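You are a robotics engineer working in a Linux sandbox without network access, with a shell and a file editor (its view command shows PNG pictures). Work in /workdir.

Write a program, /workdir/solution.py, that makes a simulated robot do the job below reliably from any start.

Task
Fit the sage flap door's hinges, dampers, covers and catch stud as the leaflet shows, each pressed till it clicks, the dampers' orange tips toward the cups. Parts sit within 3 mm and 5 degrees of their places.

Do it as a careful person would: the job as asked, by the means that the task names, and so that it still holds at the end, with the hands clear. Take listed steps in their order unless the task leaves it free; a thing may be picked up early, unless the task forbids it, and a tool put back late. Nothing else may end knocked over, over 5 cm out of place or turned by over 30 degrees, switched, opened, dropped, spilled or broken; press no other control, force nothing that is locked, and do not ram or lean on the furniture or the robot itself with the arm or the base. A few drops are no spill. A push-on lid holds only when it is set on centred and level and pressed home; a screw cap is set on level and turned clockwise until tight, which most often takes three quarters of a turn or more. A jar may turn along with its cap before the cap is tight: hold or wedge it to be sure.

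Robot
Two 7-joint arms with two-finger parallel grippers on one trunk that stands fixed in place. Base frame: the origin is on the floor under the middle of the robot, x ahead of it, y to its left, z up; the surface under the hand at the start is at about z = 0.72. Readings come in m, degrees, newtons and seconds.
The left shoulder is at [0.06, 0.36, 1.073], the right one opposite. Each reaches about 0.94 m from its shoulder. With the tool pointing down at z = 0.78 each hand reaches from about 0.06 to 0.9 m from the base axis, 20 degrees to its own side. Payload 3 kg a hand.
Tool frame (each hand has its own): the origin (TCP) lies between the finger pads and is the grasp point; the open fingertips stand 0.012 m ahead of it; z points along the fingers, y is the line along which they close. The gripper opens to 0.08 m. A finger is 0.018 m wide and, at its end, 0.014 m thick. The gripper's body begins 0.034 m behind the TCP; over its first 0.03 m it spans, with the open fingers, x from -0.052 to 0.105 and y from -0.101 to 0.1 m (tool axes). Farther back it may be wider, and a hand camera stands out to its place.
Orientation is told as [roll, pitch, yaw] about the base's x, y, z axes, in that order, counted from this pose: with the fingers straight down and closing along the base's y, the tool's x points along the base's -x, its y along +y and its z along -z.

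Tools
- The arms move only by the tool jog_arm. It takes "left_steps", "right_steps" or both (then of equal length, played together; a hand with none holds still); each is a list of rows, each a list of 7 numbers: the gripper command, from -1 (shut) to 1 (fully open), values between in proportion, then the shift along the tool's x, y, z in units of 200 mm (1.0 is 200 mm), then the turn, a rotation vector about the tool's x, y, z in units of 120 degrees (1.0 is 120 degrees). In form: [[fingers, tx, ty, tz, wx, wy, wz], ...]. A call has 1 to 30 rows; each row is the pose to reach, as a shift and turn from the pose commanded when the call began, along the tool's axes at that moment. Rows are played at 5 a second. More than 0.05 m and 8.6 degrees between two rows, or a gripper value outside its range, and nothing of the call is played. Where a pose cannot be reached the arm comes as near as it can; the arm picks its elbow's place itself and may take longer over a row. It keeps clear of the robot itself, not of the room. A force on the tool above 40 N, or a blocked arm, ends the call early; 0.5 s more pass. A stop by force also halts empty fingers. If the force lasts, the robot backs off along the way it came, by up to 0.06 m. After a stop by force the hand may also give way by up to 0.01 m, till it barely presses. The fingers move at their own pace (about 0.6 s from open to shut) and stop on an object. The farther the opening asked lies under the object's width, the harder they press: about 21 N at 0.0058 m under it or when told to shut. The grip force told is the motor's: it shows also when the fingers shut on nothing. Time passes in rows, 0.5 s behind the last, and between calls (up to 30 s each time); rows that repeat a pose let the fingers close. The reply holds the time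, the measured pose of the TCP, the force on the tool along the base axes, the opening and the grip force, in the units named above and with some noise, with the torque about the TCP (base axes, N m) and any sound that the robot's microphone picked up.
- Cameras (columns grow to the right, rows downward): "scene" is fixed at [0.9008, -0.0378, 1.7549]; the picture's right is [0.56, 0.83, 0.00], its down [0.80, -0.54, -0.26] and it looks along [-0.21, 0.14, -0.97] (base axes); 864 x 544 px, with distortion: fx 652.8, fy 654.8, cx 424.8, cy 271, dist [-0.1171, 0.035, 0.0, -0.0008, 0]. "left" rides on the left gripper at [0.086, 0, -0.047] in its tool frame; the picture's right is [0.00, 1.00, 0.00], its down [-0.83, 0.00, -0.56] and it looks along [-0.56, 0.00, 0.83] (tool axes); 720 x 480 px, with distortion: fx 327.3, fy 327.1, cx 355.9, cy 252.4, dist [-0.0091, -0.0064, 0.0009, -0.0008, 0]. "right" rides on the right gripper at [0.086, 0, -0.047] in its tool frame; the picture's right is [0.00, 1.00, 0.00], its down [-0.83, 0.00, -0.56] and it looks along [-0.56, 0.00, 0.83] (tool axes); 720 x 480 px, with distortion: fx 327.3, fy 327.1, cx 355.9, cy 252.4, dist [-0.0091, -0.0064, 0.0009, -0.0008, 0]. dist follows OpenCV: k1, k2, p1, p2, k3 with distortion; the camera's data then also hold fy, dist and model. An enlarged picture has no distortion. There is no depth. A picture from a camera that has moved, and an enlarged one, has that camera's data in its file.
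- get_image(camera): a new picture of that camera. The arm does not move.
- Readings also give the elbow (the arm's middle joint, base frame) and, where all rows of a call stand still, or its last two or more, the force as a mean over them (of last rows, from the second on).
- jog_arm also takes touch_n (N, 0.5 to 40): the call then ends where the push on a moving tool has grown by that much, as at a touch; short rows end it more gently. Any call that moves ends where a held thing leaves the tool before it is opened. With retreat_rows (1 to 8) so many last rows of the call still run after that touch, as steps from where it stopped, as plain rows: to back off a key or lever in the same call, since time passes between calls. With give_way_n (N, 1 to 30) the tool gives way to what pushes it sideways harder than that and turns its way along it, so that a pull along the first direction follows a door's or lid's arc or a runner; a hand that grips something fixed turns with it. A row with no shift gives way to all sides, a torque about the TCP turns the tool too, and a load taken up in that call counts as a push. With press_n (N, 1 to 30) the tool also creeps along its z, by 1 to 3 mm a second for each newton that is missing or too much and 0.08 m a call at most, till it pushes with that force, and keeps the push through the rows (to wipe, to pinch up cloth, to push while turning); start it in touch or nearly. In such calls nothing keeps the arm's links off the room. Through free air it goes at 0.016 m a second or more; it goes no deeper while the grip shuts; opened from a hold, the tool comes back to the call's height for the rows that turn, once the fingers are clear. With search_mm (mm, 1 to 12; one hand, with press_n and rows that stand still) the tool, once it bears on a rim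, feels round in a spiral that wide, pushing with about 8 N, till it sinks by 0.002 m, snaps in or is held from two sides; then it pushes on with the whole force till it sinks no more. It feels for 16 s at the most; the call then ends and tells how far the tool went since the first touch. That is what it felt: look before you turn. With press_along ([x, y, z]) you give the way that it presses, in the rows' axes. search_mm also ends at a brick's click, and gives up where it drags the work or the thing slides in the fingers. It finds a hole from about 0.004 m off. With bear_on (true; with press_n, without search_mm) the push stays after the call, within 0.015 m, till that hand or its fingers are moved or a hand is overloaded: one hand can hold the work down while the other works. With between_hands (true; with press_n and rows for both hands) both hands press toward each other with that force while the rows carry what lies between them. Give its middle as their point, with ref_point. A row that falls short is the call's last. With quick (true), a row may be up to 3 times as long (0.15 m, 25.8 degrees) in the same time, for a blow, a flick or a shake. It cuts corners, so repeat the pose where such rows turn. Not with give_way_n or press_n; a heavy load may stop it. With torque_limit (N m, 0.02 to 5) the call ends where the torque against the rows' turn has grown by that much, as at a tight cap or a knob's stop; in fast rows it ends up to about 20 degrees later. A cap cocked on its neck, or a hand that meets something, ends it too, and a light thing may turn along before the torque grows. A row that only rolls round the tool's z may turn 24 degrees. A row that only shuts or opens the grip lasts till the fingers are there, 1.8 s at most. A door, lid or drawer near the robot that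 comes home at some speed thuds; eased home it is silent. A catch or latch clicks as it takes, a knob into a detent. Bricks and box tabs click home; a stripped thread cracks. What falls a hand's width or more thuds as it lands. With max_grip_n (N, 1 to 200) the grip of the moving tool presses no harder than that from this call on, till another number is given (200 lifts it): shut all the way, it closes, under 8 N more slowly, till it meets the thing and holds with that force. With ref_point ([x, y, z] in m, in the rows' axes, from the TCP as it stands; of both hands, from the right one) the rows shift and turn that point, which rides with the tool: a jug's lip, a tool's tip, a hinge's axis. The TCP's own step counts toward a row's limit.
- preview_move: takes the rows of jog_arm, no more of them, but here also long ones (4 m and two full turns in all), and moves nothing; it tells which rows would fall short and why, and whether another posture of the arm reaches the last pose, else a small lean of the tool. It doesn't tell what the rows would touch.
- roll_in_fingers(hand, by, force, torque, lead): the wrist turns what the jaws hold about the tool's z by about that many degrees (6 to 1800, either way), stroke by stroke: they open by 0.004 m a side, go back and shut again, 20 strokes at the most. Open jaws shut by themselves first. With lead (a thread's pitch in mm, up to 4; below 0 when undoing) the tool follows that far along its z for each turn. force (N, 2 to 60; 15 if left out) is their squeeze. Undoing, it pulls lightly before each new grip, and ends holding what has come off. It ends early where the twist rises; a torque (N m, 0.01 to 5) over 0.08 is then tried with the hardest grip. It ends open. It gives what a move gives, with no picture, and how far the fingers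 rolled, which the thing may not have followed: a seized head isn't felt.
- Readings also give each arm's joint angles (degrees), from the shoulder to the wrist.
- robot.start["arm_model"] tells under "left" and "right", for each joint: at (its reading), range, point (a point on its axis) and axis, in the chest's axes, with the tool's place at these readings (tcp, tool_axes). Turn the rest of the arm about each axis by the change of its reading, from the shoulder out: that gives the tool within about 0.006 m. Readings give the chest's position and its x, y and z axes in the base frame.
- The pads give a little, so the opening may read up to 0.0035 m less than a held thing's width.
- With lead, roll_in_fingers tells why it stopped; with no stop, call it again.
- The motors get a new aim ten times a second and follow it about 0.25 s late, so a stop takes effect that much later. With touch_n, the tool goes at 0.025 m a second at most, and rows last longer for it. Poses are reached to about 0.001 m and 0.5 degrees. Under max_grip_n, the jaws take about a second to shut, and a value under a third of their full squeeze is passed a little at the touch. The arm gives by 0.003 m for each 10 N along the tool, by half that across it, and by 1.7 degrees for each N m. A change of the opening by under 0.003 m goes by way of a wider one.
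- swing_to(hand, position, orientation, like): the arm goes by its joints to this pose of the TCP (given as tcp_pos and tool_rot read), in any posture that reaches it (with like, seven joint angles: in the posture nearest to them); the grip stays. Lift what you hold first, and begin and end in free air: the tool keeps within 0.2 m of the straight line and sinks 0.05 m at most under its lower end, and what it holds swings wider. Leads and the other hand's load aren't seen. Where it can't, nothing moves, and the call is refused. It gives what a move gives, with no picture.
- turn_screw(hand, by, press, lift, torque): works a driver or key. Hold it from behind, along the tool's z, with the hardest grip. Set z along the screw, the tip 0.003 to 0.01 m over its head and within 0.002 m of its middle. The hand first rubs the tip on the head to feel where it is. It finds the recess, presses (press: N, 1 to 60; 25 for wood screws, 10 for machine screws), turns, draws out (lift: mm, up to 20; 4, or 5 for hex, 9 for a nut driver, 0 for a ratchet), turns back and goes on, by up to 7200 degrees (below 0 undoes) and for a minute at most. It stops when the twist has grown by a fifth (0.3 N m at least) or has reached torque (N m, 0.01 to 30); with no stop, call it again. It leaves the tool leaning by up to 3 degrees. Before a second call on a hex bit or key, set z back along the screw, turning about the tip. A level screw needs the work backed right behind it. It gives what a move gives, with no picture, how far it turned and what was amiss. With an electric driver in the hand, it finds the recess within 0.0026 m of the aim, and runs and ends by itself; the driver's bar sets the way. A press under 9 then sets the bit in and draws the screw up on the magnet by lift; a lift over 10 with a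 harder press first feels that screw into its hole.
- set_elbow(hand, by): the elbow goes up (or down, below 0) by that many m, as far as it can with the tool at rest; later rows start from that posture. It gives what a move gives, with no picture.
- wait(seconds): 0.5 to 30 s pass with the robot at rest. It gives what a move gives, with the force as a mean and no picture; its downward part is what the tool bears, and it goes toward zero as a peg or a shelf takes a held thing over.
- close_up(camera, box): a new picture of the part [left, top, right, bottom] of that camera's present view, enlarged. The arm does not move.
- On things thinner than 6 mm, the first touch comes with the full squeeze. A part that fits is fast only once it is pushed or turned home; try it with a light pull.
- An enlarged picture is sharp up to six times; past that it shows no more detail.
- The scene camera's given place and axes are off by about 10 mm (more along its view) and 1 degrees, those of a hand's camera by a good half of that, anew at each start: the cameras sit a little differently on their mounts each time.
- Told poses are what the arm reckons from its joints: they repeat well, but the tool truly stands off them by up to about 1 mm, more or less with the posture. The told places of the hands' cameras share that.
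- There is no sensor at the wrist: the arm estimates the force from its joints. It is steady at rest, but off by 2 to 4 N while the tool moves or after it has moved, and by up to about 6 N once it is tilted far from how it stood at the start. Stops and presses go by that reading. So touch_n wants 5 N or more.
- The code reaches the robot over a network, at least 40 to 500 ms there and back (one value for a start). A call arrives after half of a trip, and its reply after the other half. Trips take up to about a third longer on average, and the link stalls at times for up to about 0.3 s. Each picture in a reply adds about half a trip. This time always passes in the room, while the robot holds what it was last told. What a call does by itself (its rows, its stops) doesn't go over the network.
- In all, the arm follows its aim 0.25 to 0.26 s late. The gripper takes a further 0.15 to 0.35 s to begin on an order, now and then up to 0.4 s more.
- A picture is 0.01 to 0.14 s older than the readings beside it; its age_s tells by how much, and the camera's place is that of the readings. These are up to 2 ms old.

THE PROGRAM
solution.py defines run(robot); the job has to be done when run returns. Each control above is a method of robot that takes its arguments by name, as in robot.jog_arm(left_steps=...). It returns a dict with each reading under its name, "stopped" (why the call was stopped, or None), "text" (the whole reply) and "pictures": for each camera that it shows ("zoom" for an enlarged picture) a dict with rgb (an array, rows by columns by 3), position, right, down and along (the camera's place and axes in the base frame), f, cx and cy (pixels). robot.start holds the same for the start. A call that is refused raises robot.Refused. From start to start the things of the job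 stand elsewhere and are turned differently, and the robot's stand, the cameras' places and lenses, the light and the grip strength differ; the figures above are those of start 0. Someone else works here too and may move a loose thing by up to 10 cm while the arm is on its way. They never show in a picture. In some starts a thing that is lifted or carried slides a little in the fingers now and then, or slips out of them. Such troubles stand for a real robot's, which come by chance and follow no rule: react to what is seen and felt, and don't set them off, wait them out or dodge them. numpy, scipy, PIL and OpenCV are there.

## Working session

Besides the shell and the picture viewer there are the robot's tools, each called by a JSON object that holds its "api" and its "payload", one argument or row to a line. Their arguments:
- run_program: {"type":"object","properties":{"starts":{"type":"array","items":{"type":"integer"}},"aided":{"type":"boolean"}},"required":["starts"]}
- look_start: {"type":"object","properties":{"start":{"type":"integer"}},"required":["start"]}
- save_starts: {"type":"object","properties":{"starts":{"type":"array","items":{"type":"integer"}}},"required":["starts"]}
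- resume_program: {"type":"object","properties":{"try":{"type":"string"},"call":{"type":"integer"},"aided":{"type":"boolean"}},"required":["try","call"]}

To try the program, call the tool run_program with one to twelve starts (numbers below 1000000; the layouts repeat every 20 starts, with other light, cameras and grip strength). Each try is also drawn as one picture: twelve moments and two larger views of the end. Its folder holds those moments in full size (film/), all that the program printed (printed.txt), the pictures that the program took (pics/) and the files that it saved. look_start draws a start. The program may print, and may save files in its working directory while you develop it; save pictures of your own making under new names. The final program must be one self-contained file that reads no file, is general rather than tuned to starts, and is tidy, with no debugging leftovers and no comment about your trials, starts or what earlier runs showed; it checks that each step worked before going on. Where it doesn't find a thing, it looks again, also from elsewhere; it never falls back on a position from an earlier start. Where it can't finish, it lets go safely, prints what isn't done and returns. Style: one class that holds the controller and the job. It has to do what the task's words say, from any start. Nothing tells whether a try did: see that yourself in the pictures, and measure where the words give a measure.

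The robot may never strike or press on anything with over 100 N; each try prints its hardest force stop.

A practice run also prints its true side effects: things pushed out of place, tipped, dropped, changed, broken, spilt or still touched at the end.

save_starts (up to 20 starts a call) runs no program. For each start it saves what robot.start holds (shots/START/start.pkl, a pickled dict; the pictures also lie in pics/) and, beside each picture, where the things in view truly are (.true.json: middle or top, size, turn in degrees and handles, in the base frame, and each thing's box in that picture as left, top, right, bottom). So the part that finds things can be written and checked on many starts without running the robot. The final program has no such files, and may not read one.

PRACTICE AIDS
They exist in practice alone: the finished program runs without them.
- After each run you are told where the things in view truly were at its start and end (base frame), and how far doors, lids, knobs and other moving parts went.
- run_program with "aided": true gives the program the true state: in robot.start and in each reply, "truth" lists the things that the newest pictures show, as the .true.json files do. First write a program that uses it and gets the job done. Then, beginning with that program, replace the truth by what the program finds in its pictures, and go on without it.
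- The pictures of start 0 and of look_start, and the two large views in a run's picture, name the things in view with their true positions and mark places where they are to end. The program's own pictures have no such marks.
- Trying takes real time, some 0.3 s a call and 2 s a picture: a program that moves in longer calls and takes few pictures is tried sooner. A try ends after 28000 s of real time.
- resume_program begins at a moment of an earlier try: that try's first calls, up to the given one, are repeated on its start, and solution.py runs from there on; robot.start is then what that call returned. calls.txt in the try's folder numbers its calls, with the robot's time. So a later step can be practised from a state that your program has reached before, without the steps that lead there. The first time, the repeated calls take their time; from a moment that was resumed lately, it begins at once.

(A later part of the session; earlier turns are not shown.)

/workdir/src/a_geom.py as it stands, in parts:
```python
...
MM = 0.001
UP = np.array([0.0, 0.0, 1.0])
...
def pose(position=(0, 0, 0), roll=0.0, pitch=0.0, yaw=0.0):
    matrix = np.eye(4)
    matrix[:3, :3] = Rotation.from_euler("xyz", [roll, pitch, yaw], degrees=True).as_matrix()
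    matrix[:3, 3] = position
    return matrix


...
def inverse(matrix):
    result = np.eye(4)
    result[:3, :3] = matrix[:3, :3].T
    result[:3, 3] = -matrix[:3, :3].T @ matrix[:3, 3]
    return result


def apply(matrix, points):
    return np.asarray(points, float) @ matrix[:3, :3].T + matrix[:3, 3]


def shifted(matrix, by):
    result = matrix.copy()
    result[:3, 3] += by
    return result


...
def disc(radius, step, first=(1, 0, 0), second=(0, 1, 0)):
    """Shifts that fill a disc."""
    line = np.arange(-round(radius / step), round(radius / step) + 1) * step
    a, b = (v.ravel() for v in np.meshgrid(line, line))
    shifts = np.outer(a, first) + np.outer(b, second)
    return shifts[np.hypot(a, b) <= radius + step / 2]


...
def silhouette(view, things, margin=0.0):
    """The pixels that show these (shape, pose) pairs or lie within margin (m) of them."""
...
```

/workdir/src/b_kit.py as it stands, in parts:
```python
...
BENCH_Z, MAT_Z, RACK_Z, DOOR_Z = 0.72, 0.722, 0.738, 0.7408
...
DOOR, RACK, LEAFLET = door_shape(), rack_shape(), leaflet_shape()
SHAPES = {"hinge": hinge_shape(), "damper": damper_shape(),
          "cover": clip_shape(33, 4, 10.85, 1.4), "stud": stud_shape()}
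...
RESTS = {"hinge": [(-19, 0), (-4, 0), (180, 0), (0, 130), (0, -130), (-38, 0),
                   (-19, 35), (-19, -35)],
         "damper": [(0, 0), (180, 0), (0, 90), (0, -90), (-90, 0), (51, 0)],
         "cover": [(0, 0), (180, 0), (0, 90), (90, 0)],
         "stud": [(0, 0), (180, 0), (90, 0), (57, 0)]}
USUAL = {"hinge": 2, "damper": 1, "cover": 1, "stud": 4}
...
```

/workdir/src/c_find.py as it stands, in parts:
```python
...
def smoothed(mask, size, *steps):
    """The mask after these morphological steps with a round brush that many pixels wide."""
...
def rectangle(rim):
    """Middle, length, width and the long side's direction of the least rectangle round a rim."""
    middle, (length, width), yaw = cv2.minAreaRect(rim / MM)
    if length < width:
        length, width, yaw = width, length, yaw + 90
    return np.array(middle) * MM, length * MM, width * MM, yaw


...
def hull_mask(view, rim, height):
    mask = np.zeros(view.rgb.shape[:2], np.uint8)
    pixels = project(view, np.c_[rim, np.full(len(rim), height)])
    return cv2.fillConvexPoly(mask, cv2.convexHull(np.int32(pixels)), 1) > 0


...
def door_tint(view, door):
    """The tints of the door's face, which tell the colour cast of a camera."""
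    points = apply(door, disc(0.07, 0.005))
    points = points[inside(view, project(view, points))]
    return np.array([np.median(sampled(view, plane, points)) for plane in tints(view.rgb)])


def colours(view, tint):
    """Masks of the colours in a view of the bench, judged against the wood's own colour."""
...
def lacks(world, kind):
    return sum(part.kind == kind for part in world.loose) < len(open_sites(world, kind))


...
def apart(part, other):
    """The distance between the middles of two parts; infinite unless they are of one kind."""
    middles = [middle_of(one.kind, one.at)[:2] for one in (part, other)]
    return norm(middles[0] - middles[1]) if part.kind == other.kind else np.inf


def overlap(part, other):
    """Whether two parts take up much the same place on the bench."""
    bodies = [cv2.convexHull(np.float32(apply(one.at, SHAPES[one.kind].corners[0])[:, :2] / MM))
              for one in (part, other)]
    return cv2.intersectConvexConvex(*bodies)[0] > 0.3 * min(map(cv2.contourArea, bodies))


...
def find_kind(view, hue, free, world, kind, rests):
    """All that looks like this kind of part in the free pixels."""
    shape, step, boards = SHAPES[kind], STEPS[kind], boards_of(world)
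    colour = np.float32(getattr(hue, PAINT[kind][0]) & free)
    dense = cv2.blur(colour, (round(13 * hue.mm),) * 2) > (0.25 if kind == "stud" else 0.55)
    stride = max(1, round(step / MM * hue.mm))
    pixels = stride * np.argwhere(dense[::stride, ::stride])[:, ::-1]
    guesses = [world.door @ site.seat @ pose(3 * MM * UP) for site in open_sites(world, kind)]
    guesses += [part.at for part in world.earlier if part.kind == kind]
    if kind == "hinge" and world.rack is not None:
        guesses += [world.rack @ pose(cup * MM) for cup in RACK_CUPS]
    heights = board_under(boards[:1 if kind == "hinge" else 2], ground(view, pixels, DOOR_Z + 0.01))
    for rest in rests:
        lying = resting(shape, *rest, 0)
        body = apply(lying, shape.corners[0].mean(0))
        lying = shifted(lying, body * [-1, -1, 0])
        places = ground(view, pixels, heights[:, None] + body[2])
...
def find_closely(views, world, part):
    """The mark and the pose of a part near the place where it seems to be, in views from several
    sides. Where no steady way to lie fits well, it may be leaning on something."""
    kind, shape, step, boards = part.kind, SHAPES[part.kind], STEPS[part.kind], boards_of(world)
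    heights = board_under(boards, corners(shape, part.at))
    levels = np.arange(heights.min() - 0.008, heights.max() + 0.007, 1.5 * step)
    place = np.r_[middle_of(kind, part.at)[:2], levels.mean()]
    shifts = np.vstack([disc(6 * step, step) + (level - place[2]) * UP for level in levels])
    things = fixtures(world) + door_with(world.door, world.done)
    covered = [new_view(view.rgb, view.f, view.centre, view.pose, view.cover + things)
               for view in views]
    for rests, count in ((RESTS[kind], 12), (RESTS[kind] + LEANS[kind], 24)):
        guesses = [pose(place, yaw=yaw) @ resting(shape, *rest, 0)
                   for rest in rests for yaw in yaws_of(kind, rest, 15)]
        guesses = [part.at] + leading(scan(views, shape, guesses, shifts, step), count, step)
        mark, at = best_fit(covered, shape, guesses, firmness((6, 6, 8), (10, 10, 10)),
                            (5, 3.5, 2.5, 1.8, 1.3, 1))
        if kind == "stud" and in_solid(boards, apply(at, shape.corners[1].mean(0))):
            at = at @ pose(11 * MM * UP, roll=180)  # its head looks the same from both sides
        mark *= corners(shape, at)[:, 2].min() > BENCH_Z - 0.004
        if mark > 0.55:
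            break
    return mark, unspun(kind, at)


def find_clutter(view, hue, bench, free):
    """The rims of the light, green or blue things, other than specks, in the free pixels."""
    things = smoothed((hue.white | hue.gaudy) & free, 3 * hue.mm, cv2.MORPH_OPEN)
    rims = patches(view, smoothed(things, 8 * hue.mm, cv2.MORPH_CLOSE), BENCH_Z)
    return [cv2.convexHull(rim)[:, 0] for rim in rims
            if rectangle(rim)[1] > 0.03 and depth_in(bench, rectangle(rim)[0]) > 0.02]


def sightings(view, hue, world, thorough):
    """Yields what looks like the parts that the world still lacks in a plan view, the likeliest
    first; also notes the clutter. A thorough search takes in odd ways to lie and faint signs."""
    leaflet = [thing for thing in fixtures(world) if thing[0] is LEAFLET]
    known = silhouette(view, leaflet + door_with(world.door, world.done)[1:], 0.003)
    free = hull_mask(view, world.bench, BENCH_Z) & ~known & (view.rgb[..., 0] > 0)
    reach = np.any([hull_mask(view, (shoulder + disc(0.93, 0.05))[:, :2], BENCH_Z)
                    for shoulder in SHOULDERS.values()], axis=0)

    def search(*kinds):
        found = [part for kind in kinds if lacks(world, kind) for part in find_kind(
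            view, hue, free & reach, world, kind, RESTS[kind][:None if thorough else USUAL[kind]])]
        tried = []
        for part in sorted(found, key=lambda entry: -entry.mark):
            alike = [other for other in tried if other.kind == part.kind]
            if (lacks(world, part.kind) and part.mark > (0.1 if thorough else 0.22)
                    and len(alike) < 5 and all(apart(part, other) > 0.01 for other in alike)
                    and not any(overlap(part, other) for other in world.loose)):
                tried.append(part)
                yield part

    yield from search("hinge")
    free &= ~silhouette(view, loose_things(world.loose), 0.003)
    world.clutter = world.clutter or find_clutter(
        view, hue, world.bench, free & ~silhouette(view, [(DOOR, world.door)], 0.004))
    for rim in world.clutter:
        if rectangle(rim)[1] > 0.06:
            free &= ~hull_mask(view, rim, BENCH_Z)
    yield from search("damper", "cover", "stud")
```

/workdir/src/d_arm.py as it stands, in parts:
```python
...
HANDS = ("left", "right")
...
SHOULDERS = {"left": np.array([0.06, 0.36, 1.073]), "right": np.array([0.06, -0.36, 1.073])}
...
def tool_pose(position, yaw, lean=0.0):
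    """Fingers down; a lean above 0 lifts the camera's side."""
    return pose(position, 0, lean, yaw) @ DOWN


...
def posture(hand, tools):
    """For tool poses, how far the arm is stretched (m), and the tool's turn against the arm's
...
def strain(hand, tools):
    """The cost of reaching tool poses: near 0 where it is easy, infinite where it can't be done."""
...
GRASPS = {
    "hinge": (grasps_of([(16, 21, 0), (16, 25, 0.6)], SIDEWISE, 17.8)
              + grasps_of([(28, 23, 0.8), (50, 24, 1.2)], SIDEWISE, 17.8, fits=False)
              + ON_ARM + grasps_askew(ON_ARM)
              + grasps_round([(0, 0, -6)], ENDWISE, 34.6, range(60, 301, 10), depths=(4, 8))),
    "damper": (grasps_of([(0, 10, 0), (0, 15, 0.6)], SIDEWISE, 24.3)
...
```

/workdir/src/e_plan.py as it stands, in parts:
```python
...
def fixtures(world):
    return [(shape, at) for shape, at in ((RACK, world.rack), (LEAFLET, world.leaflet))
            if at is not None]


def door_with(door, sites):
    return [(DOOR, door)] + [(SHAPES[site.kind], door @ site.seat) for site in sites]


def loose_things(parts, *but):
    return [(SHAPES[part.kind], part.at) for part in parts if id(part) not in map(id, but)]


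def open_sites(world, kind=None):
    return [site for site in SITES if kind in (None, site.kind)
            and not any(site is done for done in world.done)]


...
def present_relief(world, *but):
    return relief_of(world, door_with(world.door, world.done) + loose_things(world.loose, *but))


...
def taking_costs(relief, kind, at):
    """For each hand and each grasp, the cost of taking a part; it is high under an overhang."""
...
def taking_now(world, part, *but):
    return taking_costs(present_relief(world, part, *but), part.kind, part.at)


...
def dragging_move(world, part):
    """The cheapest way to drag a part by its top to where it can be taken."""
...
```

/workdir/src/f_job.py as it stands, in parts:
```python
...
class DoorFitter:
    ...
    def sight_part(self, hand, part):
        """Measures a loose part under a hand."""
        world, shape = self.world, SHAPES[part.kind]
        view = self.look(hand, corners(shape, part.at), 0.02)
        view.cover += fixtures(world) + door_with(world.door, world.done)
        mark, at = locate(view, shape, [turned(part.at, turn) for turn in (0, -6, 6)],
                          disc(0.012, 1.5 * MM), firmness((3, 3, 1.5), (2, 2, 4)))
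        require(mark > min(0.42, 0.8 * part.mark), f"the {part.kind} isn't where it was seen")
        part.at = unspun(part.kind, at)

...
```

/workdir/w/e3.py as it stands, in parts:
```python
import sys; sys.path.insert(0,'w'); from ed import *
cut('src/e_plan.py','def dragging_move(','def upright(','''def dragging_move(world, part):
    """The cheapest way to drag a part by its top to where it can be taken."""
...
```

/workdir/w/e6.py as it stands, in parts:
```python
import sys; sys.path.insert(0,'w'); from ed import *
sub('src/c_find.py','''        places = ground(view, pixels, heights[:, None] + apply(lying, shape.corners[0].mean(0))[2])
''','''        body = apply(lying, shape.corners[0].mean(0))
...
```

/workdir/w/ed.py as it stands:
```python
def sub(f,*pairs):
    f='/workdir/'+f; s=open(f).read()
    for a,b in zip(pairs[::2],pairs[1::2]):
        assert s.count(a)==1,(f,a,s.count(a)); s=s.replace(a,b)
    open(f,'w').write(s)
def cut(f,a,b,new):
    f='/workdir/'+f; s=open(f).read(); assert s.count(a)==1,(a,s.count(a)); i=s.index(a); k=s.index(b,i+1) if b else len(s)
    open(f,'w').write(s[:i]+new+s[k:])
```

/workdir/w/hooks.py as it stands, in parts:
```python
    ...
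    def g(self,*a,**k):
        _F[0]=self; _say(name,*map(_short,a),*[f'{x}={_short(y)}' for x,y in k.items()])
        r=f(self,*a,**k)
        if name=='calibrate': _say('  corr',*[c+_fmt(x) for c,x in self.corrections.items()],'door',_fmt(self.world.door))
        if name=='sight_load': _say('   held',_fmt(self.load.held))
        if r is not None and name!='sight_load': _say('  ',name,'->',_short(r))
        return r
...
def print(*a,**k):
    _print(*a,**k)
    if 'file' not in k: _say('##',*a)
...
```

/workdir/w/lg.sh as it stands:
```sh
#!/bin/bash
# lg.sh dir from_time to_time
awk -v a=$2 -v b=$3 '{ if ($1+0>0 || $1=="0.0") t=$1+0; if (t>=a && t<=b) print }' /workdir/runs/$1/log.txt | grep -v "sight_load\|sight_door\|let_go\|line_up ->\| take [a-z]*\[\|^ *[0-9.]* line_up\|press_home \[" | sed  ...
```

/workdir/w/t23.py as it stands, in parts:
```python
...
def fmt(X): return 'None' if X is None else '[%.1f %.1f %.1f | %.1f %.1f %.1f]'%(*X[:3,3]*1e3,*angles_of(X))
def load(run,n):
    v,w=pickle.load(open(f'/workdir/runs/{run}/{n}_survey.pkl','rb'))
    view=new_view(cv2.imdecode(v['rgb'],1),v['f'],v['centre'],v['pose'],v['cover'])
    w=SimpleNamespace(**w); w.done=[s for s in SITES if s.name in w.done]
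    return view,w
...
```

```bash
cd /workdir && export OMP_NUM_THREADS=1 OPENBLAS_NUM_THREADS=1; cat w/t17.py; cat > w/t25.py <<'E'
from t23 import *
import time
def P(kind,x,y,z,r,p,yaw): return SimpleNamespace(kind=kind,at=pose(np.array([x,y,z])*MM,r,p,yaw),approached=False,set_aside=False,mark=.7)
view,w=load('046_start263','o136')
part=P('cover',879.8,-40.9,724.5,179.4,-0.1,39.0); w.loose=[part]
print('door frame',apply(inverse(w.door),part.at[:3,3])*1e3, fmt(w.leaflet), [np.round(rectangle(r)[0],3) for r in w.clutter])
tools=part.at@np.array([g.tool for g in GRASPS['cover']])
lean=np.degrees(np.arccos(np.clip(-tools[:,2,2],-1,1)))
for h in HANDS:
    st,turn=posture(h,tools); ok=(lean<43)
    i=np.argsort(np.where(ok,st,9))[:4]; print(h,np.round(st[i],3),np.round(lean[i]),np.round(turn[i]),np.round(strain(h,tools[i]),1))
print(taking_now(w,part).min())
for lean in (0,12,25,38):
    T=np.array([tool_pose((0.88,-0.041,0.75),y,lean) for y in range(0,360,30)]); print(lean,np.round(posture('right',T)[0].min(),3),strain('right',T).min())
t=time.time(); print(dragging_move(w,part).cost,time.time()-t)
rel=present_relief(w,part)
for dy in np.arange(0.06,-0.2,-0.02): print('%5.2f'%dy,*['%5.1f'%taking_costs(rel,'cover',shifted(part.at,(dx,dy,0))).min() for dx in np.arange(-0.12,0.03,0.02)])
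im=view.rgb[:,:,::-1]; cv2.imwrite('/workdir/w/a.png',cv2.resize(im[200:1300,400:1600],None,fx=.6,fy=.6))
E
cd w; python3 t25.py
```

```text
# Monte Carlo: drop a part somewhere on its way, settle it, and see whether the planner gets on
from dev import *
from multiprocessing import Pool
from scipy.spatial import ConvexHull
import copy,os
exec(compile(open('/workdir/src/f_job.py').read(),'f_job','exec'))
cv2.setNumThreads(1)
def surf(kind):
    out=[]
    for pc in SHAPES[kind].corners:
        for s in ConvexHull(pc).simplices:
            a,b,c=pc[s]; n=int(max(norm(a-b),norm(b-c),norm(a-c))/0.002)+1
            out+= [a+(b-a)*i/n+(c-a)*k/n for i in range(n+1) for k in range(n+1-i)]
    P=np.array(out); _,i=np.unique(np.round(P/0.0015),axis=0,return_index=True); return P[i]
SURF={k:surf(k) for k in SHAPES}
COM={'hinge':np.array([0,24,9])*MM,'damper':np.array([0,-1,6])*MM,'cover':np.array([0,0,-0.5])*MM,'stud':np.array([0,0,5])*MM}
def settle(w,p,at,rng):
    H=cv2.erode(present_relief(w,p).narrow,cv2.getStructuringElement(cv2.MORPH_ELLIPSE,(3,3)))
    if p.kind=='hinge':
        for b,cups in ((w.door,CUPS),(w.rack,RACK_CUPS)):
            for c in cups:
                q=apply(b,c*MM); cell=np.int32(np.rint((q[:2]-MAP_CORNER)/CELL))
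                if H[cell[0],cell[1]]<q[2]+0.0005 or b is w.rack and H[cell[0],cell[1]]<0.74: cv2.circle(H,(int(cell[1]),int(cell[0])),11,float(q[2]-0.0125),-1)
    P=SURF[p.kind]-COM[p.kind]; R=at[:3,:3].copy(); c=apply(at,COM[p.kind]); c[2]=0
    f=lambda R,c: -headroom(H,P@R.T+c)
    z=f(R,c); n=1200
    rots=Rotation.from_rotvec(rng.normal(size=(n,3))*[1,1,0.3]*np.radians(np.linspace(4,0.7,n))[:,None]).as_matrix(); sh=rng.normal(size=(n,3))*[1,1,0]*0.0007
    for dR,d in zip(rots,sh):
        z2=f(dR@R,c+d)
        if z2<z-0.1*norm(d): R,c,z=dR@R,c+d,z2
    T=np.eye(4); T[:3,:3]=R; T[:3,3]=c+[0,0,z]-R@COM[p.kind]; return unspun(p.kind,T)
class Mock(DoorFitter):
    def __init__(s,w,rng): s.world=w; s.o=[]; s.rng=rng; s.drop=None; s.dropped=None
    def fresh(s,p,at): p.at=settle(s.world,p,at,s.rng); p.set_aside=False; s.o.append('(%d)'%tilt_of(p.at))
    def set_aside(s,p):
        w=s.world; t=taking_now(w,p); m=lifting_move(w,p,t)
        if m.cost<np.inf: m=spare_move(w,p,taking_over(p.kind,m.hand,m.grasp),[upright(p.kind)]); s.o.append('over')
        else: m=spare_move(w,p,t,next_rests(p))
        require(m.cost<np.inf,'aside '+p.kind); s.o.append('aside-'+p.kind[0]+m.hand[0].upper()+'%.0f'%m.cost); p.at=m.target; p.set_aside=True
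        if tilt_of(p.at)>25: s.fresh(p,p.at)
    def drag(s,p,m):
        s.o.append('DRAG-'+p.kind[0]+'%.0f'%m.cost); s.fresh(p,shifted(p.at,m.shift*0.85))
    def slide_door(s):
        w=s.world; s.o.append('slide%.0f%s'%(1e3*gap(w.door,w.slide.goal)[0],'FF' if all(h.closed for h in w.slide.holds.values()) else ''))
        for p in w.loose:
            if on_door(w,p): p.at=w.slide.goal@inverse(w.door)@p.at
            p.set_aside=False
        w.door=w.slide.goal; w.slide=None
        if s.dropped: s.fresh(s.dropped,s.dropped.at)
    def fit_part(s,p,site):
        w=s.world; rng=s.rng
        if s.drop==len(w.done):
            s.drop=None; a=p.at[:3,3]; b=(w.door@site.seat)[:3,3]; u=rng.choice([0,1,rng.random()],p=[.25,.25,.5])
            c=a+(b-a)*u+rng.normal(size=3)*0.02
            R=Rotation.from_rotvec(rng.normal(size=3)*(0.4 if rng.random()<0.6 else 2)).as_matrix()@between(p.at,w.door@site.seat,u)[:3,:3]
            T=np.eye(4); T[:3,:3]=R; T[:3,3]=c; s.o=['DROP-'+p.kind]; s.fresh(p,T); s.dropped=p; s.snap=copy.copy(w); s.snap.loose=[copy.copy(q) for q in w.loose]; s.snap.done=[x.name for x in w.done]; s.snap.which=[q is p for q in w.loose].index(True); return
        s.o.append(p.kind[0]); w.loose=[q for q in w.loose if q is not p]; w.done.append(site)
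def one(seed):
    t0=time.process_time(); rng=np.random.default_rng(seed)
    w=pickle.load(open(f'/workdir/data/world_start{seed%20}.pkl','rb')); w.bumps=[]; f=Mock(w,rng); f.drop=int(rng.integers(7))
    ok=False
    try:
        for _ in range(30):
            f.advance()
            if f.dropped and len(f.o)>16: f.o.append('LOOP'); break
            if f.dropped and not any(q is f.dropped for q in w.loose): ok=True; break
        else: f.o.append('LOOP')
    except RuntimeError as e: f.o.append('FAIL '+str(e))
    if f.dropped: pickle.dump(f.snap,open(f'/workdir/data/mc_{seed}.pkl','wb'))
    if not ok and f.dropped: f.o.append(fmt(f.dropped.at)+' bench %.0f'%(1e3*depth_in(w.bench,f.dropped.at[:3,3])))
    return ok,'%d '%seed+' '.join(f.o)+' %.0fs'%(time.process_time()-t0)
if __name__=='__main__':
    seeds=range(int(sys.argv[2]),int(sys.argv[3])) if sys.argv[1]=='r' else [int(a) for a in sys.argv[1:]]
    bad=[]
    for seed,(ok,r) in zip(seeds,Pool(2).imap(one,seeds)):
        if not ok: bad.append(seed)
        if not ok or sys.argv[1]!='r': print(r,flush=True)
    print(len(bad),'of',len(seeds),*bad)
door frame [209.69155812 132.0335945  -16.3       ] [764.7 120.9 720.3 | 0.1 0.2 -42.0] []
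left [0.74  0.74  0.742 0.742] [41. 41. 41. 41.] [ -44. -224.  -44. -224.] [inf inf inf inf]
right [0.71  0.71  0.712 0.712] [40. 40. 40. 40.] [ 33. 213.  33. 213.] [inf inf inf inf]
inf
0 0.8 inf
12 0.764 inf
25 0.734 inf
38 0.716 inf
inf 0.5381169319152832
 0.06   inf   inf   inf   inf   inf   inf   inf   inf
 0.04   inf   inf   inf   inf   inf   inf   inf   inf
 0.02   inf   inf   inf   inf   inf   inf   inf   inf
-0.00   inf   inf   inf   inf   inf   inf   inf   inf
-0.02   inf   inf   inf   inf   inf   inf   inf   inf
-0.04   inf   inf   inf   inf   inf   inf   inf   inf
-0.06   inf   inf   inf   inf   inf   inf   inf   inf
-0.08   inf   inf   4.4   2.8   inf   inf   inf   inf
-0.10   inf   3.7   2.2   2.6   inf   inf   inf   inf
-0.12   inf   2.4   2.0   2.4   3.8   inf   inf   inf
-0.14   2.3   1.5   1.8   2.3   2.8   inf   inf   inf
-0.16   1.3   1.4   1.8   2.1   2.6   4.8   inf   inf
-0.18   1.3   1.3   1.7   2.0   2.5   3.8   inf   inf
```

View /workdir/w/a.png

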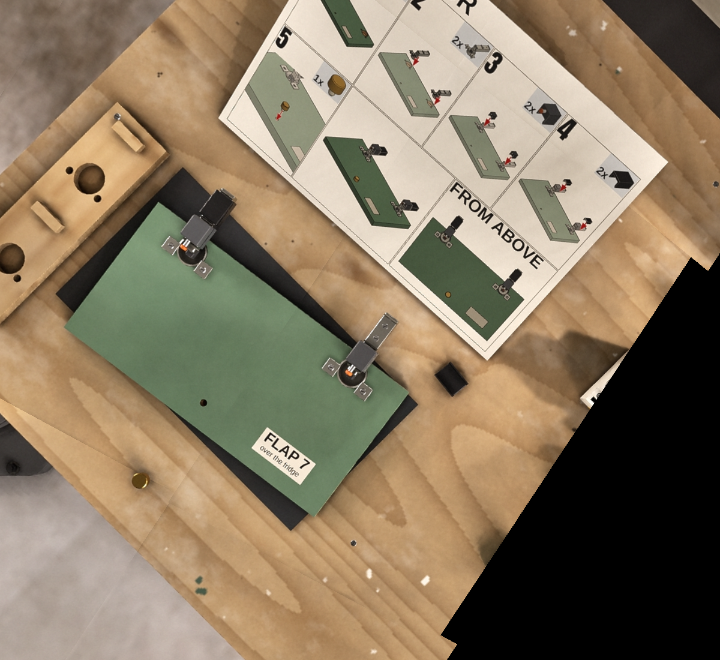

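```bash
cd /workdir && w/lg.sh 046_start274 490 2300 150 | grep -v "parked\|unwind\|^ \[\|admit\|fit o\|sight_\|seen\|  study [dcsh]\|held \[\|back_off\|recover\|approach [dc]\|play" | cut -c1-130 | head -120
```

```text
 499.1 ## 499 DROP damper
 500.7 ## Setback: the damper slipped out of the fingers.
 504.4 survey
 513.6 study damper[592.6 -138.8 729.7 | 0.5 -1.1 -36.3]
 536.4 study -> damper[594.7 -140.7 734.4 | 175.6 -83.4 158.7]
 536.4 parts o068_survey 8s door [616.7 39.2 740.8 | 0.0 0.0 -44.0] clutter 1 loose 5
 536.4 set_aside damper[362.8 246.7 729.1 | -0.4 -0.3 135.7]
 562.6 approach -> left cost 3.1 grasp [0.0 -6.0 13.0 | 0.0 0.0 180.0] open 51
 573.6 put_down [481.8 115.4 749.5 | 0.0 0.0 1.0]
 587.5 fit_part damper[481.8 115.4 749.5 | 0.0 0.0 1.0] damper 1
 594.5 approach -> left cost -0.1 grasp [0.0 0.0 10.0 | 0.0 0.0 -90.0] open 36
 616.4 press_home left [596.6 184.3 777.7 | -179.9 1.1 45.9]
 619.1 press_home -> True
 622.4 confirm left damper 1
 622.4 confirm -> True
 622.4 set_aside cover[560.1 -170.8 731.0 | -2.3 -1.2 -161.0]
 648.8 approach -> right cost 3.1 grasp [0.0 0.0 8.5 | 0.0 0.0 180.0] open 45
 661.0 put_down [638.3 -66.8 751.9 | 0.0 0.0 -44.3]
 667.9 ## 668 DROP cover
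 669.5 ## Setback: the cover slipped out of the fingers.
 672.8 survey
 683.0 study cover[603.4 -114.2 731.7 | 0.6 5.0 50.0]
 703.9 study -> cover[603.1 -114.5 725.0 | 179.9 -1.2 51.1]
 703.9 study cover[524.5 221.9 731.9 | -0.2 -4.7 135.9]
 745.9 study -> cover[527.8 219.9 722.0 | -0.6 -25.0 -45.0]
 745.9 study cover[611.6 -99.9 731.9 | 0.2 -4.8 -134.1]
 789.7 study -> cover[603.8 -111.6 725.4 | -4.9 9.0 -129.6]
 789.7 parts o103_survey 58s door [616.7 39.1 740.8 | 0.0 0.0 -44.0] clutter 1 loose 3
 816.1 study cover[505.8 -20.3 737.5 | 90.0 -0.6 144.2]
 836.9 study -> cover[496.2 -37.1 733.7 | -4.2 -6.2 144.7]
 836.9 study cover[335.8 119.4 754.5 | 89.7 0.1 -36.0]
 863.0 study -> cover[336.6 134.6 744.4 | -2.3 -20.7 -161.4]
 863.0 study cover[600.9 -112.1 731.8 | 0.2 4.3 49.7]
 903.0 study -> cover[603.2 -114.3 724.9 | 179.8 1.0 -129.3]
 903.0 parts o114_survey 40s door [616.7 39.1 740.8 | 0.0 0.0 -44.0] clutter 1 loose 4
 903.0 set_aside cover[603.2 -114.3 724.9 | 179.8 1.0 -129.3]
 932.1 survey
 941.6 study cover[600.9 -112.1 731.8 | -0.3 -4.2 -129.9]
 965.9 study -> cover[609.1 -111.4 742.4 | 5.7 -25.5 46.0]
 965.9 parts o122_survey 21s door [616.7 39.1 740.8 | 0.0 0.0 -44.0] clutter 1 loose 3
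 992.1 study cover[528.8 216.9 733.2 | 2.9 85.4 -41.9]
1011.8 study -> cover[527.2 220.3 722.5 | 179.7 -5.9 -44.8]
1011.8 study cover[506.0 -20.3 737.5 | 90.1 0.0 144.5]
1053.5 study -> cover[496.6 -36.7 731.7 | -2.4 -0.8 144.1]
1053.5 study cover[614.1 -102.2 731.8 | -0.1 -5.1 -133.9]
1086.0 study -> cover[603.4 -112.5 723.5 | -179.9 -2.8 50.1]
1086.0 study cover[336.9 118.5 754.4 | 89.4 -0.2 -25.8]
1112.1 study -> cover[333.3 132.8 744.8 | -1.4 1.4 -134.4]
1112.1 study cover[488.6 176.1 733.3 | -0.2 83.1 -44.9]
1137.2 study -> cover[493.1 184.4 721.1 | -178.5 9.5 135.4]
1137.2 parts o141_survey 75s door [616.7 39.1 740.8 | 0.0 0.0 -44.0] clutter 1 loose 3
1158.6 study cover[523.8 223.1 731.8 | 0.2 5.6 -44.6]
1181.2 study -> cover[527.3 219.7 722.0 | -177.3 -5.0 -44.9]
1181.2 study cover[602.4 -113.3 724.9 | -179.3 0.4 -129.9]
1224.9 study -> cover[615.1 -115.7 754.4 | -54.4 20.8 -31.4]
1224.9 study cover[593.3 -104.8 737.3 | 89.8 0.6 -177.5]
1250.0 study -> cover[603.0 -115.1 732.7 | -4.3 6.4 -129.2]
1250.0 parts o154_survey 54s door [616.7 39.1 740.8 | 0.0 0.0 -44.0] clutter 1 loose 3
1272.6 study cover[519.4 208.6 732.9 | -159.1 88.5 -23.5]
1304.4 study -> cover[513.7 212.5 742.7 | -28.8 -56.7 165.2]
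1304.4 study cover[603.8 -114.8 731.8 | -0.1 -3.4 49.6]
1350.9 study -> cover[601.7 -113.7 723.8 | 178.5 -3.9 -127.0]
1350.9 study cover[593.1 -104.6 737.5 | 90.2 0.1 -130.1]
1374.8 study -> cover[603.2 -115.0 733.0 | 6.1 -6.0 50.1]
1374.8 study cover[498.2 186.5 733.2 | -167.2 88.3 -31.6]
1414.0 study -> cover[494.3 197.5 739.8 | 173.8 18.7 136.2]
1414.0 parts o171_survey 80s door [616.7 39.1 740.8 | 0.0 0.0 -44.0] clutter 1 loose 3
1414.0 set_aside damper[594.7 -140.7 734.4 | 175.6 -83.4 158.7]
1459.7 approach -> right cost 2.5 grasp [3.8 -6.0 9.4 | 0.0 -70.0 180.0] open 51
1464.3 ## Setback: the fingers met something at the damper.
1468.0 survey
1478.8 study damper[593.0 -141.0 734.2 | -178.3 -85.1 151.2]
1501.1 study -> damper[592.5 -141.7 734.2 | 179.3 -84.5 153.9]
1501.1 parts o177_survey 7s door [616.7 39.1 740.8 | 0.0 0.0 -44.0] clutter 1 loose 3
1514.0 study cover[514.3 202.3 733.2 | 1.6 84.8 -43.1]
1533.7 study -> cover[505.0 206.3 753.0 | 42.2 56.4 1.1]
1533.7 study cover[482.0 169.4 733.3 | -1.1 82.9 -45.7]
1558.3 study -> cover[492.7 182.8 719.3 | 178.9 -10.4 -44.6]
1558.3 study cover[613.0 -101.2 731.9 | 0.1 -4.6 -134.2]
1585.8 study -> cover[603.8 -112.5 723.4 | 178.7 -7.1 50.6]
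1585.8 study cover[505.9 -20.3 737.5 | 90.3 -0.2 144.4]
1630.2 study -> cover[496.6 -36.9 733.3 | 4.3 6.1 -35.4]
1630.2 study cover[426.5 120.4 731.8 | 0.2 4.5 -44.0]
1656.2 study -> cover[431.9 124.2 722.8 | -0.0 26.5 135.1]
1656.2 parts o196_survey 75s door [616.7 39.1 740.8 | 0.0 0.0 -44.0] clutter 1 loose 3
1679.0 study cover[594.4 -114.8 737.5 | 90.9 -1.0 167.5]
1715.7 study -> cover[600.8 -116.4 728.4 | 3.9 21.6 53.9]
1715.7 parts o201_survey 22s door [616.7 39.1 740.8 | 0.0 0.0 -44.0] clutter 1 loose 3
1738.0 study cover[589.6 -100.4 737.5 | 90.7 -0.1 49.4]
1758.8 study -> cover[593.5 -106.8 745.3 | -0.3 50.4 50.2]
1758.8 study cover[592.0 -103.7 737.5 | 89.3 0.0 -130.1]
1791.1 study -> cover[602.0 -114.0 723.6 | -178.2 4.7 52.1]
1791.1 study cover[492.3 180.0 733.2 | -164.8 88.5 -29.1]
1829.3 study -> cover[490.7 186.5 730.1 | -178.1 3.1 134.6]
1829.3 study cover[604.0 -115.1 731.8 | -0.1 -3.3 49.8]
1878.9 study -> cover[601.7 -113.6 723.5 | -178.4 3.2 53.0]
1878.9 parts o218_survey 78s door [616.7 39.1 740.8 | 0.0 0.0 -44.0] clutter 1 loose 3
1878.9 drag damper[592.5 -141.7 734.2 | 179.3 -84.5 153.9] .
1923.1 find_again damper[596.7 -141.4 734.1 | 174.1 -84.0 159.4]
1923.1 study damper[596.7 -141.4 734.1 | 174.1 -84.0 159.4]
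1932.5 study -> damper[593.4 -141.2 734.1 | -180.0 -83.8 156.1]
1932.5 drag damper[593.4 -141.2 734.1 | -180.0 -83.8 156.1] .
1962.4 find_again damper[593.3 -145.1 734.1 | 175.5 -83.2 160.9]
1962.4 study damper[593.3 -145.1 734.1 | 175.5 -83.2 160.9]
1971.3 study -> damper[592.6 -141.7 734.3 | 178.9 -84.6 157.3]
1971.3 drag damper[592.6 -141.7 734.3 | 178.9 -84.6 157.3] .
2000.4 find_again damper[592.6 -145.5 734.2 | 174.2 -84.0 162.1]
2000.4 study damper[592.6 -145.5 734.2 | 174.2 -84.0 162.1]
2010.5 study -> damper[592.7 -145.9 733.0 | -171.2 -89.5 147.8]
2010.5 set_aside damper[592.7 -145.9 733.0 | -171.2 -89.5 147.8]
2024.4 approach -> right cost 1.0 grasp [3.8 -6.0 6.6 | 180.0 -70.0 -0.0] open 51
2029.9 ## Setback: the fingers met something at the damper.
2033.6 survey
2046.3 study damper[593.4 -145.7 732.5 | -149.1 -89.5 125.5]
2067.5 study -> damper[592.8 -146.2 732.8 | -75.3 -89.9 52.0]
2067.5 parts o236_survey 8s door [616.6 39.1 740.8 | 0.0 0.0 -44.0] clutter 1 loose 3
2080.3 study cover[596.3 -118.6 737.5 | 90.5 0.3 142.8]
2102.5 study -> cover[603.5 -112.9 725.2 | -179.1 4.9 -128.3]
2102.5 parts o241_survey 20s door [616.6 39.1 740.8 | 0.0 0.0 -44.0] clutter 1 loose 4
2102.5 drag damper[592.8 -146.2 732.8 | -75.3 -89.9 52.0] .
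```

```bash
cd /workdir && w/lg.sh 046_start274 100 1145 150 | grep "cover" | grep -v "admit\|  study [c]\|study ->\|sight_\|approach" | cut -c1-110 | head -60; python3 - <<'E'
import cv2,glob,numpy as np,re
L=open('/workdir/runs/046_start274/log.txt').read().splitlines()
names=[m.group(1) for l in L for m in [re.search(r'fit (o\d+_cover)',l)] if m and (float(l[:6])<300 or 690<float(l[:6])<910)]
print(names)
ims=[]
for n in names[:12]:
    k=int(n[1:4])
    for j in (k-1,k):
        f=glob.glob(f'/workdir/runs/046_start274/o{j:03d}_cover.jpg')
        if f:
            im=cv2.imread(f[0]); im=cv2.resize(im,(280,240)); cv2.putText(im,str(j),(5,20),0,.7,(0,255,255),2); ims.append(im)
ims+= [np.zeros_like(ims[0])]*(-len(ims)%6)
cv2.imwrite('/workdir/w/a.png',np.vstack([np.hstack(ims[i:i+6]) for i in range(0,len(ims),6)]))
E
```

```text
 138.0 seen cover[560.2 -170.3 731.6 | -1.6 -3.3 -162.5] 0.66
 138.0 study cover[560.2 -170.3 731.6 | -1.6 -3.3 -162.5]
 169.9 fit o019_cover 0.65 [560.1 -170.8 731.0 | -2.3 -1.2 -161.0]
 192.9 seen cover[496.7 -37.1 731.8 | 0.9 -0.0 -37.0] 0.62
 192.9 study cover[496.7 -37.1 731.8 | 0.9 -0.0 -37.0]
 218.6 fit o023_cover 0.70 [496.5 -37.1 733.3 | 3.6 4.8 -36.1]
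 322.5 recover
 362.2 seen cover[560.2 -170.6 730.9 | -3.6 -3.9 -162.0] 0.68
 362.2 seen cover[496.7 -37.1 731.8 | -0.9 0.0 143.1] 0.61
 387.4 recover
 421.4 seen cover[560.2 -170.6 730.8 | -3.8 -3.9 -162.1] 0.69
 421.4 seen cover[496.8 -36.8 733.2 | 4.2 1.9 -36.3] 0.63
 500.7 recover
 513.6 seen cover[560.2 -170.6 730.8 | -3.2 -4.2 -162.0] 0.71
 513.6 seen cover[496.8 -36.8 733.2 | 4.2 1.6 -36.4] 0.63
 622.4 set_aside cover[560.1 -170.8 731.0 | -2.3 -1.2 -161.0]
 648.8 fit o088_cover 0.82 [560.0 -170.6 731.2 | -1.1 0.1 -160.8]
 648.8 fit o089_cover 0.83 [560.0 -170.6 731.1 | -0.6 0.1 -161.3]
 667.9 ## 668 DROP cover
 669.5 ## Setback: the cover slipped out of the fingers.
 669.5 recover
 683.0 seen cover[496.8 -36.8 733.2 | 4.4 2.0 -36.5] 0.62
 683.0 seen cover[603.4 -114.2 731.7 | 0.6 5.0 50.0] 0.47
 683.0 study cover[603.4 -114.2 731.7 | 0.6 5.0 50.0]
 703.9 fit o092_cover 0.50 [603.1 -114.5 725.0 | 179.9 -1.2 51.1]
 703.9 fit o094_cover 0.50 [603.1 -114.5 725.0 | 179.9 -1.2 51.1]
 703.9 seen cover[524.5 221.9 731.9 | -0.2 -4.7 135.9] 0.32
 703.9 study cover[524.5 221.9 731.9 | -0.2 -4.7 135.9]
 745.9 fit o096_cover 0.49 [527.8 219.9 722.0 | 0.8 24.6 135.0]
 745.9 fit o098_cover 0.48 [527.8 219.9 722.0 | -0.6 -25.0 -45.0]
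 745.9 seen cover[611.6 -99.9 731.9 | 0.2 -4.8 -134.1] 0.26
 745.9 study cover[611.6 -99.9 731.9 | 0.2 -4.8 -134.1]
 789.7 fit o100_cover 0.49 [602.6 -113.4 725.3 | 177.0 -7.7 49.9]
 789.7 fit o102_cover 0.45 [603.8 -111.6 725.4 | -4.9 9.0 -129.6]
 816.1 seen cover[505.8 -20.3 737.5 | 90.0 -0.6 144.2] 0.38
 816.1 study cover[505.8 -20.3 737.5 | 90.0 -0.6 144.2]
 836.9 fit o105_cover 0.66 [496.2 -37.1 733.7 | -4.2 -6.2 144.7]
 836.9 seen cover[335.8 119.4 754.5 | 89.7 0.1 -36.0] 0.32
 836.9 study cover[335.8 119.4 754.5 | 89.7 0.1 -36.0]
 863.0 fit o107_cover 0.28 [334.2 133.8 745.1 | -2.8 1.5 -151.0]
 863.0 fit o109_cover 0.29 [336.6 134.6 744.4 | -2.3 -20.7 -161.4]
 863.0 seen cover[600.9 -112.1 731.8 | 0.2 4.3 49.7] 0.29
 863.0 study cover[600.9 -112.1 731.8 | 0.2 4.3 49.7]
 903.0 fit o111_cover 0.51 [603.4 -114.5 725.3 | -178.5 1.3 -128.9]
 903.0 fit o113_cover 0.51 [603.2 -114.3 724.9 | 179.8 1.0 -129.3]
 903.0 set_aside cover[603.2 -114.3 724.9 | 179.8 1.0 -129.3]
 927.7 fit o115_cover 0.37 [603.4 -113.5 725.1 | 179.2 2.3 -129.6]
 927.7 fit o116_cover 0.37 [603.5 -113.4 725.0 | 179.2 2.5 -129.6]
 927.7 ## Setback: the cover isn't where it was seen.
 927.7 recover
 941.6 seen cover[496.8 -36.8 733.2 | 4.1 1.7 -36.4] 0.63
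 941.6 seen cover[600.9 -112.1 731.8 | -0.3 -4.2 -129.9] 0.29
 941.6 study cover[600.9 -112.1 731.8 | -0.3 -4.2 -129.9]
 965.9 fit o119_cover 0.43 [601.8 -113.9 723.9 | -177.2 3.5 52.7]
 965.9 fit o121_cover 0.44 [609.1 -111.4 742.4 | 5.7 -25.5 46.0]
 992.1 seen cover[528.8 216.9 733.2 | 2.9 85.4 -41.9] 0.29
 992.1 study cover[528.8 216.9 733.2 | 2.9 85.4 -41.9]
1011.8 fit o124_cover 0.58 [527.7 219.9 721.0 | -2.4 -16.9 -45.2]
1011.8 fit o126_cover 0.48 [527.2 220.3 722.5 | 179.7 -5.9 -44.8]
1011.8 seen cover[506.0 -20.3 737.5 | 90.1 0.0 144.5] 0.26
['o019_cover', 'o023_cover', 'o092_cover', 'o094_cover', 'o096_cover', 'o098_cover', 'o100_cover', 'o102_cover', 'o105_cover', 'o107_cover', 'o109_cover', 'o111_cover', 'o113_cover']
```

View /workdir/w/a.png

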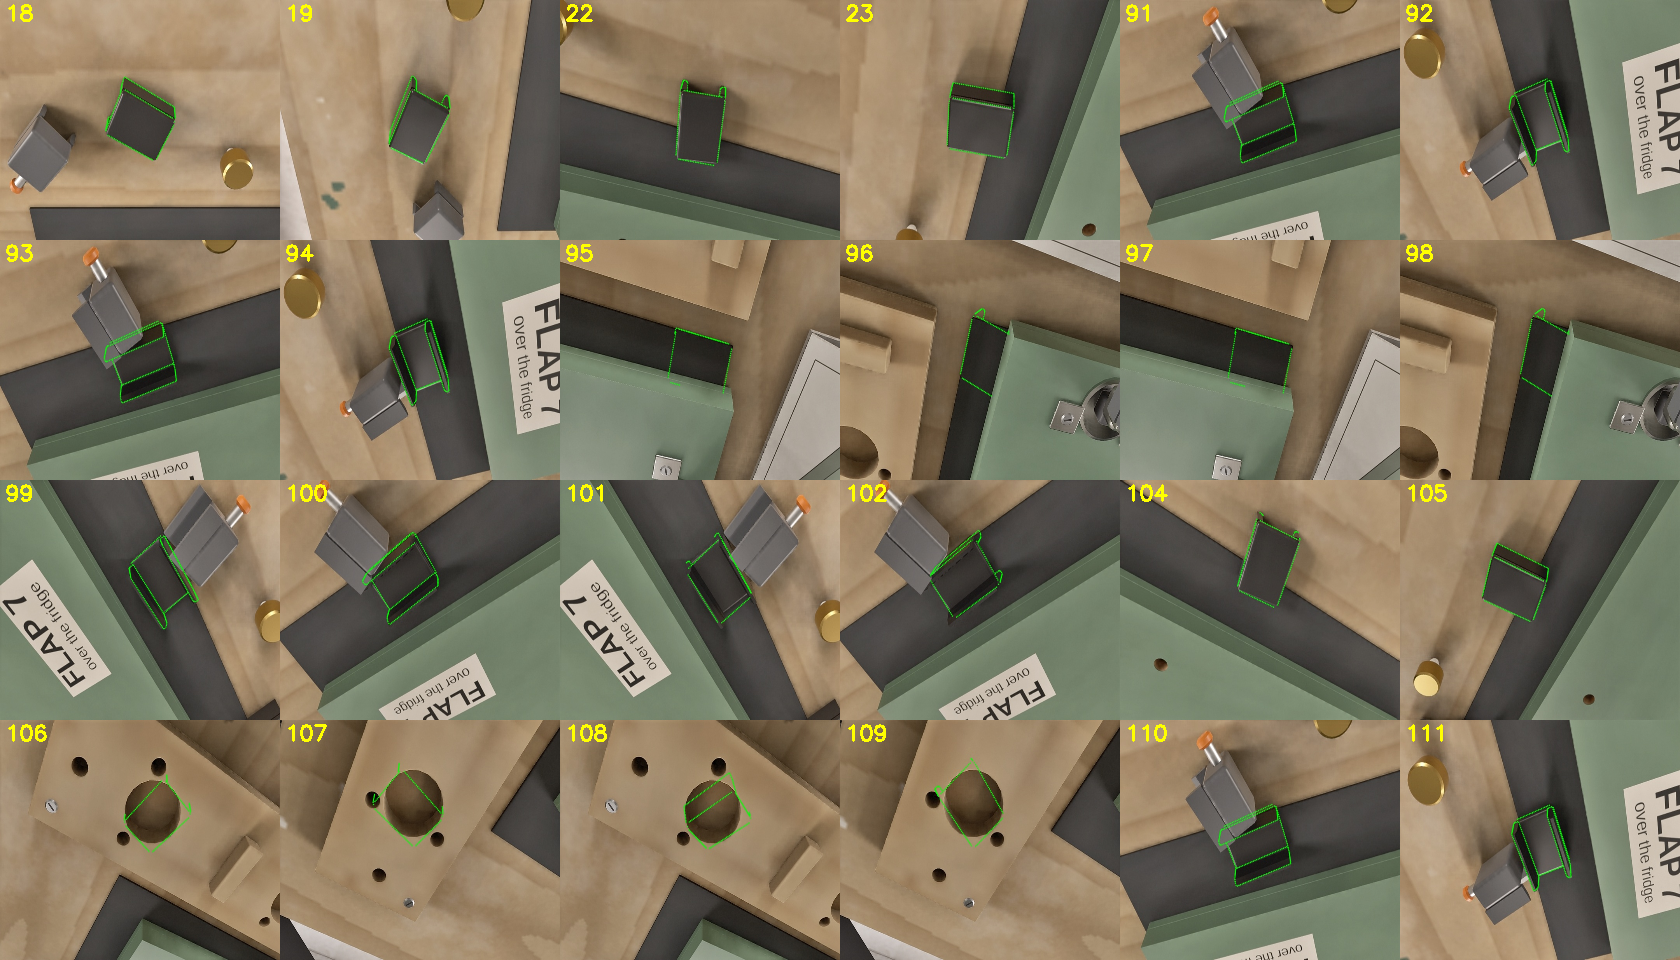

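```bash
cd /workdir && export OMP_NUM_THREADS=1 OPENBLAS_NUM_THREADS=1; python3 - <<'E'
import sys; sys.path.insert(0,'w')
from ed import *
sub('src/c_find.py','''    guesses = [world.door @ site.seat @ pose(3 * MM * UP) for site in open_sites(world, kind)]
''','''    astride = range(-20, 37, 4) if kind in ("damper", "cover") and world.done else [0]
    guesses = [world.door @ site.seat @ pose(np.array([0, along, 4]) * MM)
               for site in open_sites(world, kind) for along in astride]
''')
sub('src/c_find.py','''    things = fixtures(world) + door_with(world.door, world.done)
    covered =''','''    things = surroundings(world, part)
    covered =''')
cut('src/c_find.py','def sightings(',None,'''def sightings(view, hue, world, thorough):
    """Yields what looks like the parts that the world still lacks in a plan view, the likeliest
    first; also notes the clutter. A thorough search takes in odd ways to lie and faint signs."""
    leaflet = [thing for thing in fixtures(world) if thing[0] is LEAFLET]
    fitted, shown = door_with(world.door, world.done)[1:], view.rgb[..., 0] > 0
    bench = hull_mask(view, world.bench, BENCH_Z) & shown & ~silhouette(view, leaflet, 0.003)
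    reach = np.any([hull_mask(view, (shoulder + disc(0.93, 0.05))[:, :2], BENCH_Z)
                    for shoulder in SHOULDERS.values()], axis=0)

    def free():
        return bench & ~silhouette(view, fitted + loose_things(world.loose), 0.003)

    def search(where, *kinds):
        found = [part for kind in kinds if lacks(world, kind) for part in find_kind(
            view, hue, where & reach, world, kind, RESTS[kind][:None if thorough else USUAL[kind]])]
        tried = []
        for part in sorted(found, key=lambda entry: -entry.mark):
            alike = [other for other in tried if other.kind == part.kind]
            if (lacks(world, part.kind) and part.mark > (0.1 if thorough else 0.22)
                    and len(alike) < 5 and all(apart(part, other) > 0.01 for other in alike)
                    and not any(overlap(part, other) for other in world.loose)):
                tried.append(part)
                yield part

    yield from search(free(), "hinge")
    world.clutter = world.clutter or find_clutter(
        view, hue, world.bench, free() & ~silhouette(view, [(DOOR, world.door)], 0.004))
    for rim in world.clutter:
        if rectangle(rim)[1] > 0.06:
            bench &= ~hull_mask(view, rim, BENCH_Z)
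    if thorough:  # an orange tip gives away even a damper that lies against a fitted part
        dampers = [thing for thing in fitted + loose_things(world.loose)
                   if thing[0] is SHAPES["damper"]]
        tips = smoothed(hue.orange & bench & ~silhouette(view, dampers, 0.004), 3 * hue.mm,
                        cv2.MORPH_OPEN)
        yield from search(smoothed(tips, 55 * hue.mm, cv2.MORPH_DILATE), "damper")
    yield from search(free(), "damper", "cover", "stud")
''')
sub('src/e_plan.py','''def open_sites(''','''def surroundings(world, part):
    """All that may hide some of a loose part."""
    others = [other for other in world.loose if apart(part, other) > 0.01]
    return fixtures(world) + door_with(world.door, world.done) + loose_things(others)


def open_sites(''')
sub('src/f_job.py','view.cover += fixtures(world) + door_with(world.door, world.done)','view.cover += surroundings(world, part)')
E
cat > w/t24.py <<'E'
from t23 import *
import time
def P(kind,x,y,z,r,p,yaw): return SimpleNamespace(kind=kind,at=pose(np.array([x,y,z])*MM,r,p,yaw),approached=False,set_aside=False,mark=.7)
for run,ns,L in (('046_start268',('o055','o060','o061','o075','o076'),[P('damper',290.2,175.9,728.8,0,0,-170.5)]),('046_start263',('o060','o061','o062','o063'),[P('damper',289,43,728.5,0,0,-165.2)])):
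    for n in ns:
        view,w=load(run,n); hue=colours(view,door_tint(view,w.door))
        w.loose=([] if len(w.done)>2 else list(L))+[P('cover',0,0,0,0,0,0)]*2+[P('stud',0,0,0,0,0,0)]
        t=time.time(); print(run,n)
        for p in sightings(view,hue,w,n!='o060' or '268' in run): print('   ',p.kind,fmt(p.at),'%.2f'%p.mark,'%.1fs'%(time.time()-t))
        print('    %.1fs'%(time.time()-t))
E
cd w; python3 t24.py
```

```text
046_start268 o055
    damper [641.9 296.8 729.7 | -0.1 -0.3 -158.6] 0.11 3.6s
    13.8s
046_start268 o060
    10.7s
046_start268 o061
    damper [496.5 62.9 736.9 | 50.5 -3.6 179.5] 0.25 10.6s
    10.6s
046_start268 o075
    damper [639.1 286.5 735.5 | -178.8 1.8 131.8] 0.43 2.8s
    11.8s
046_start268 o076
    8.1s
046_start263 o060
    damper [602.2 128.2 768.2 | 1.6 -1.6 -35.0] 0.51 1.4s
    1.4s
046_start263 o061
    damper [602.2 128.2 768.2 | 1.6 -1.5 -35.1] 0.49 2.5s
    damper [591.2 133.6 729.7 | -0.1 -3.5 -34.3] 0.47 2.5s
    damper [581.9 104.1 754.2 | -89.4 0.2 -55.9] 0.20 2.5s
    damper [602.2 128.2 768.2 | 1.6 -1.5 -35.1] 0.49 7.5s
    7.5s
046_start263 o062
    damper [600.7 126.9 729.9 | -0.0 0.3 -35.1] 0.42 3.4s
    damper [602.0 127.8 768.3 | -0.0 -0.2 -35.4] 0.25 12.0s
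    12.0s
046_start263 o063
    damper [601.6 126.7 768.2 | 3.9 -1.3 -36.1] 0.54 3.4s
    damper [582.1 91.5 757.0 | 50.4 0.9 153.0] 0.32 3.4s
    damper [608.2 145.7 733.1 | 134.5 -89.0 -159.6] 0.25 3.4s
    damper [601.6 126.7 768.2 | 3.9 -1.3 -36.1] 0.54 11.2s
    11.2s
```

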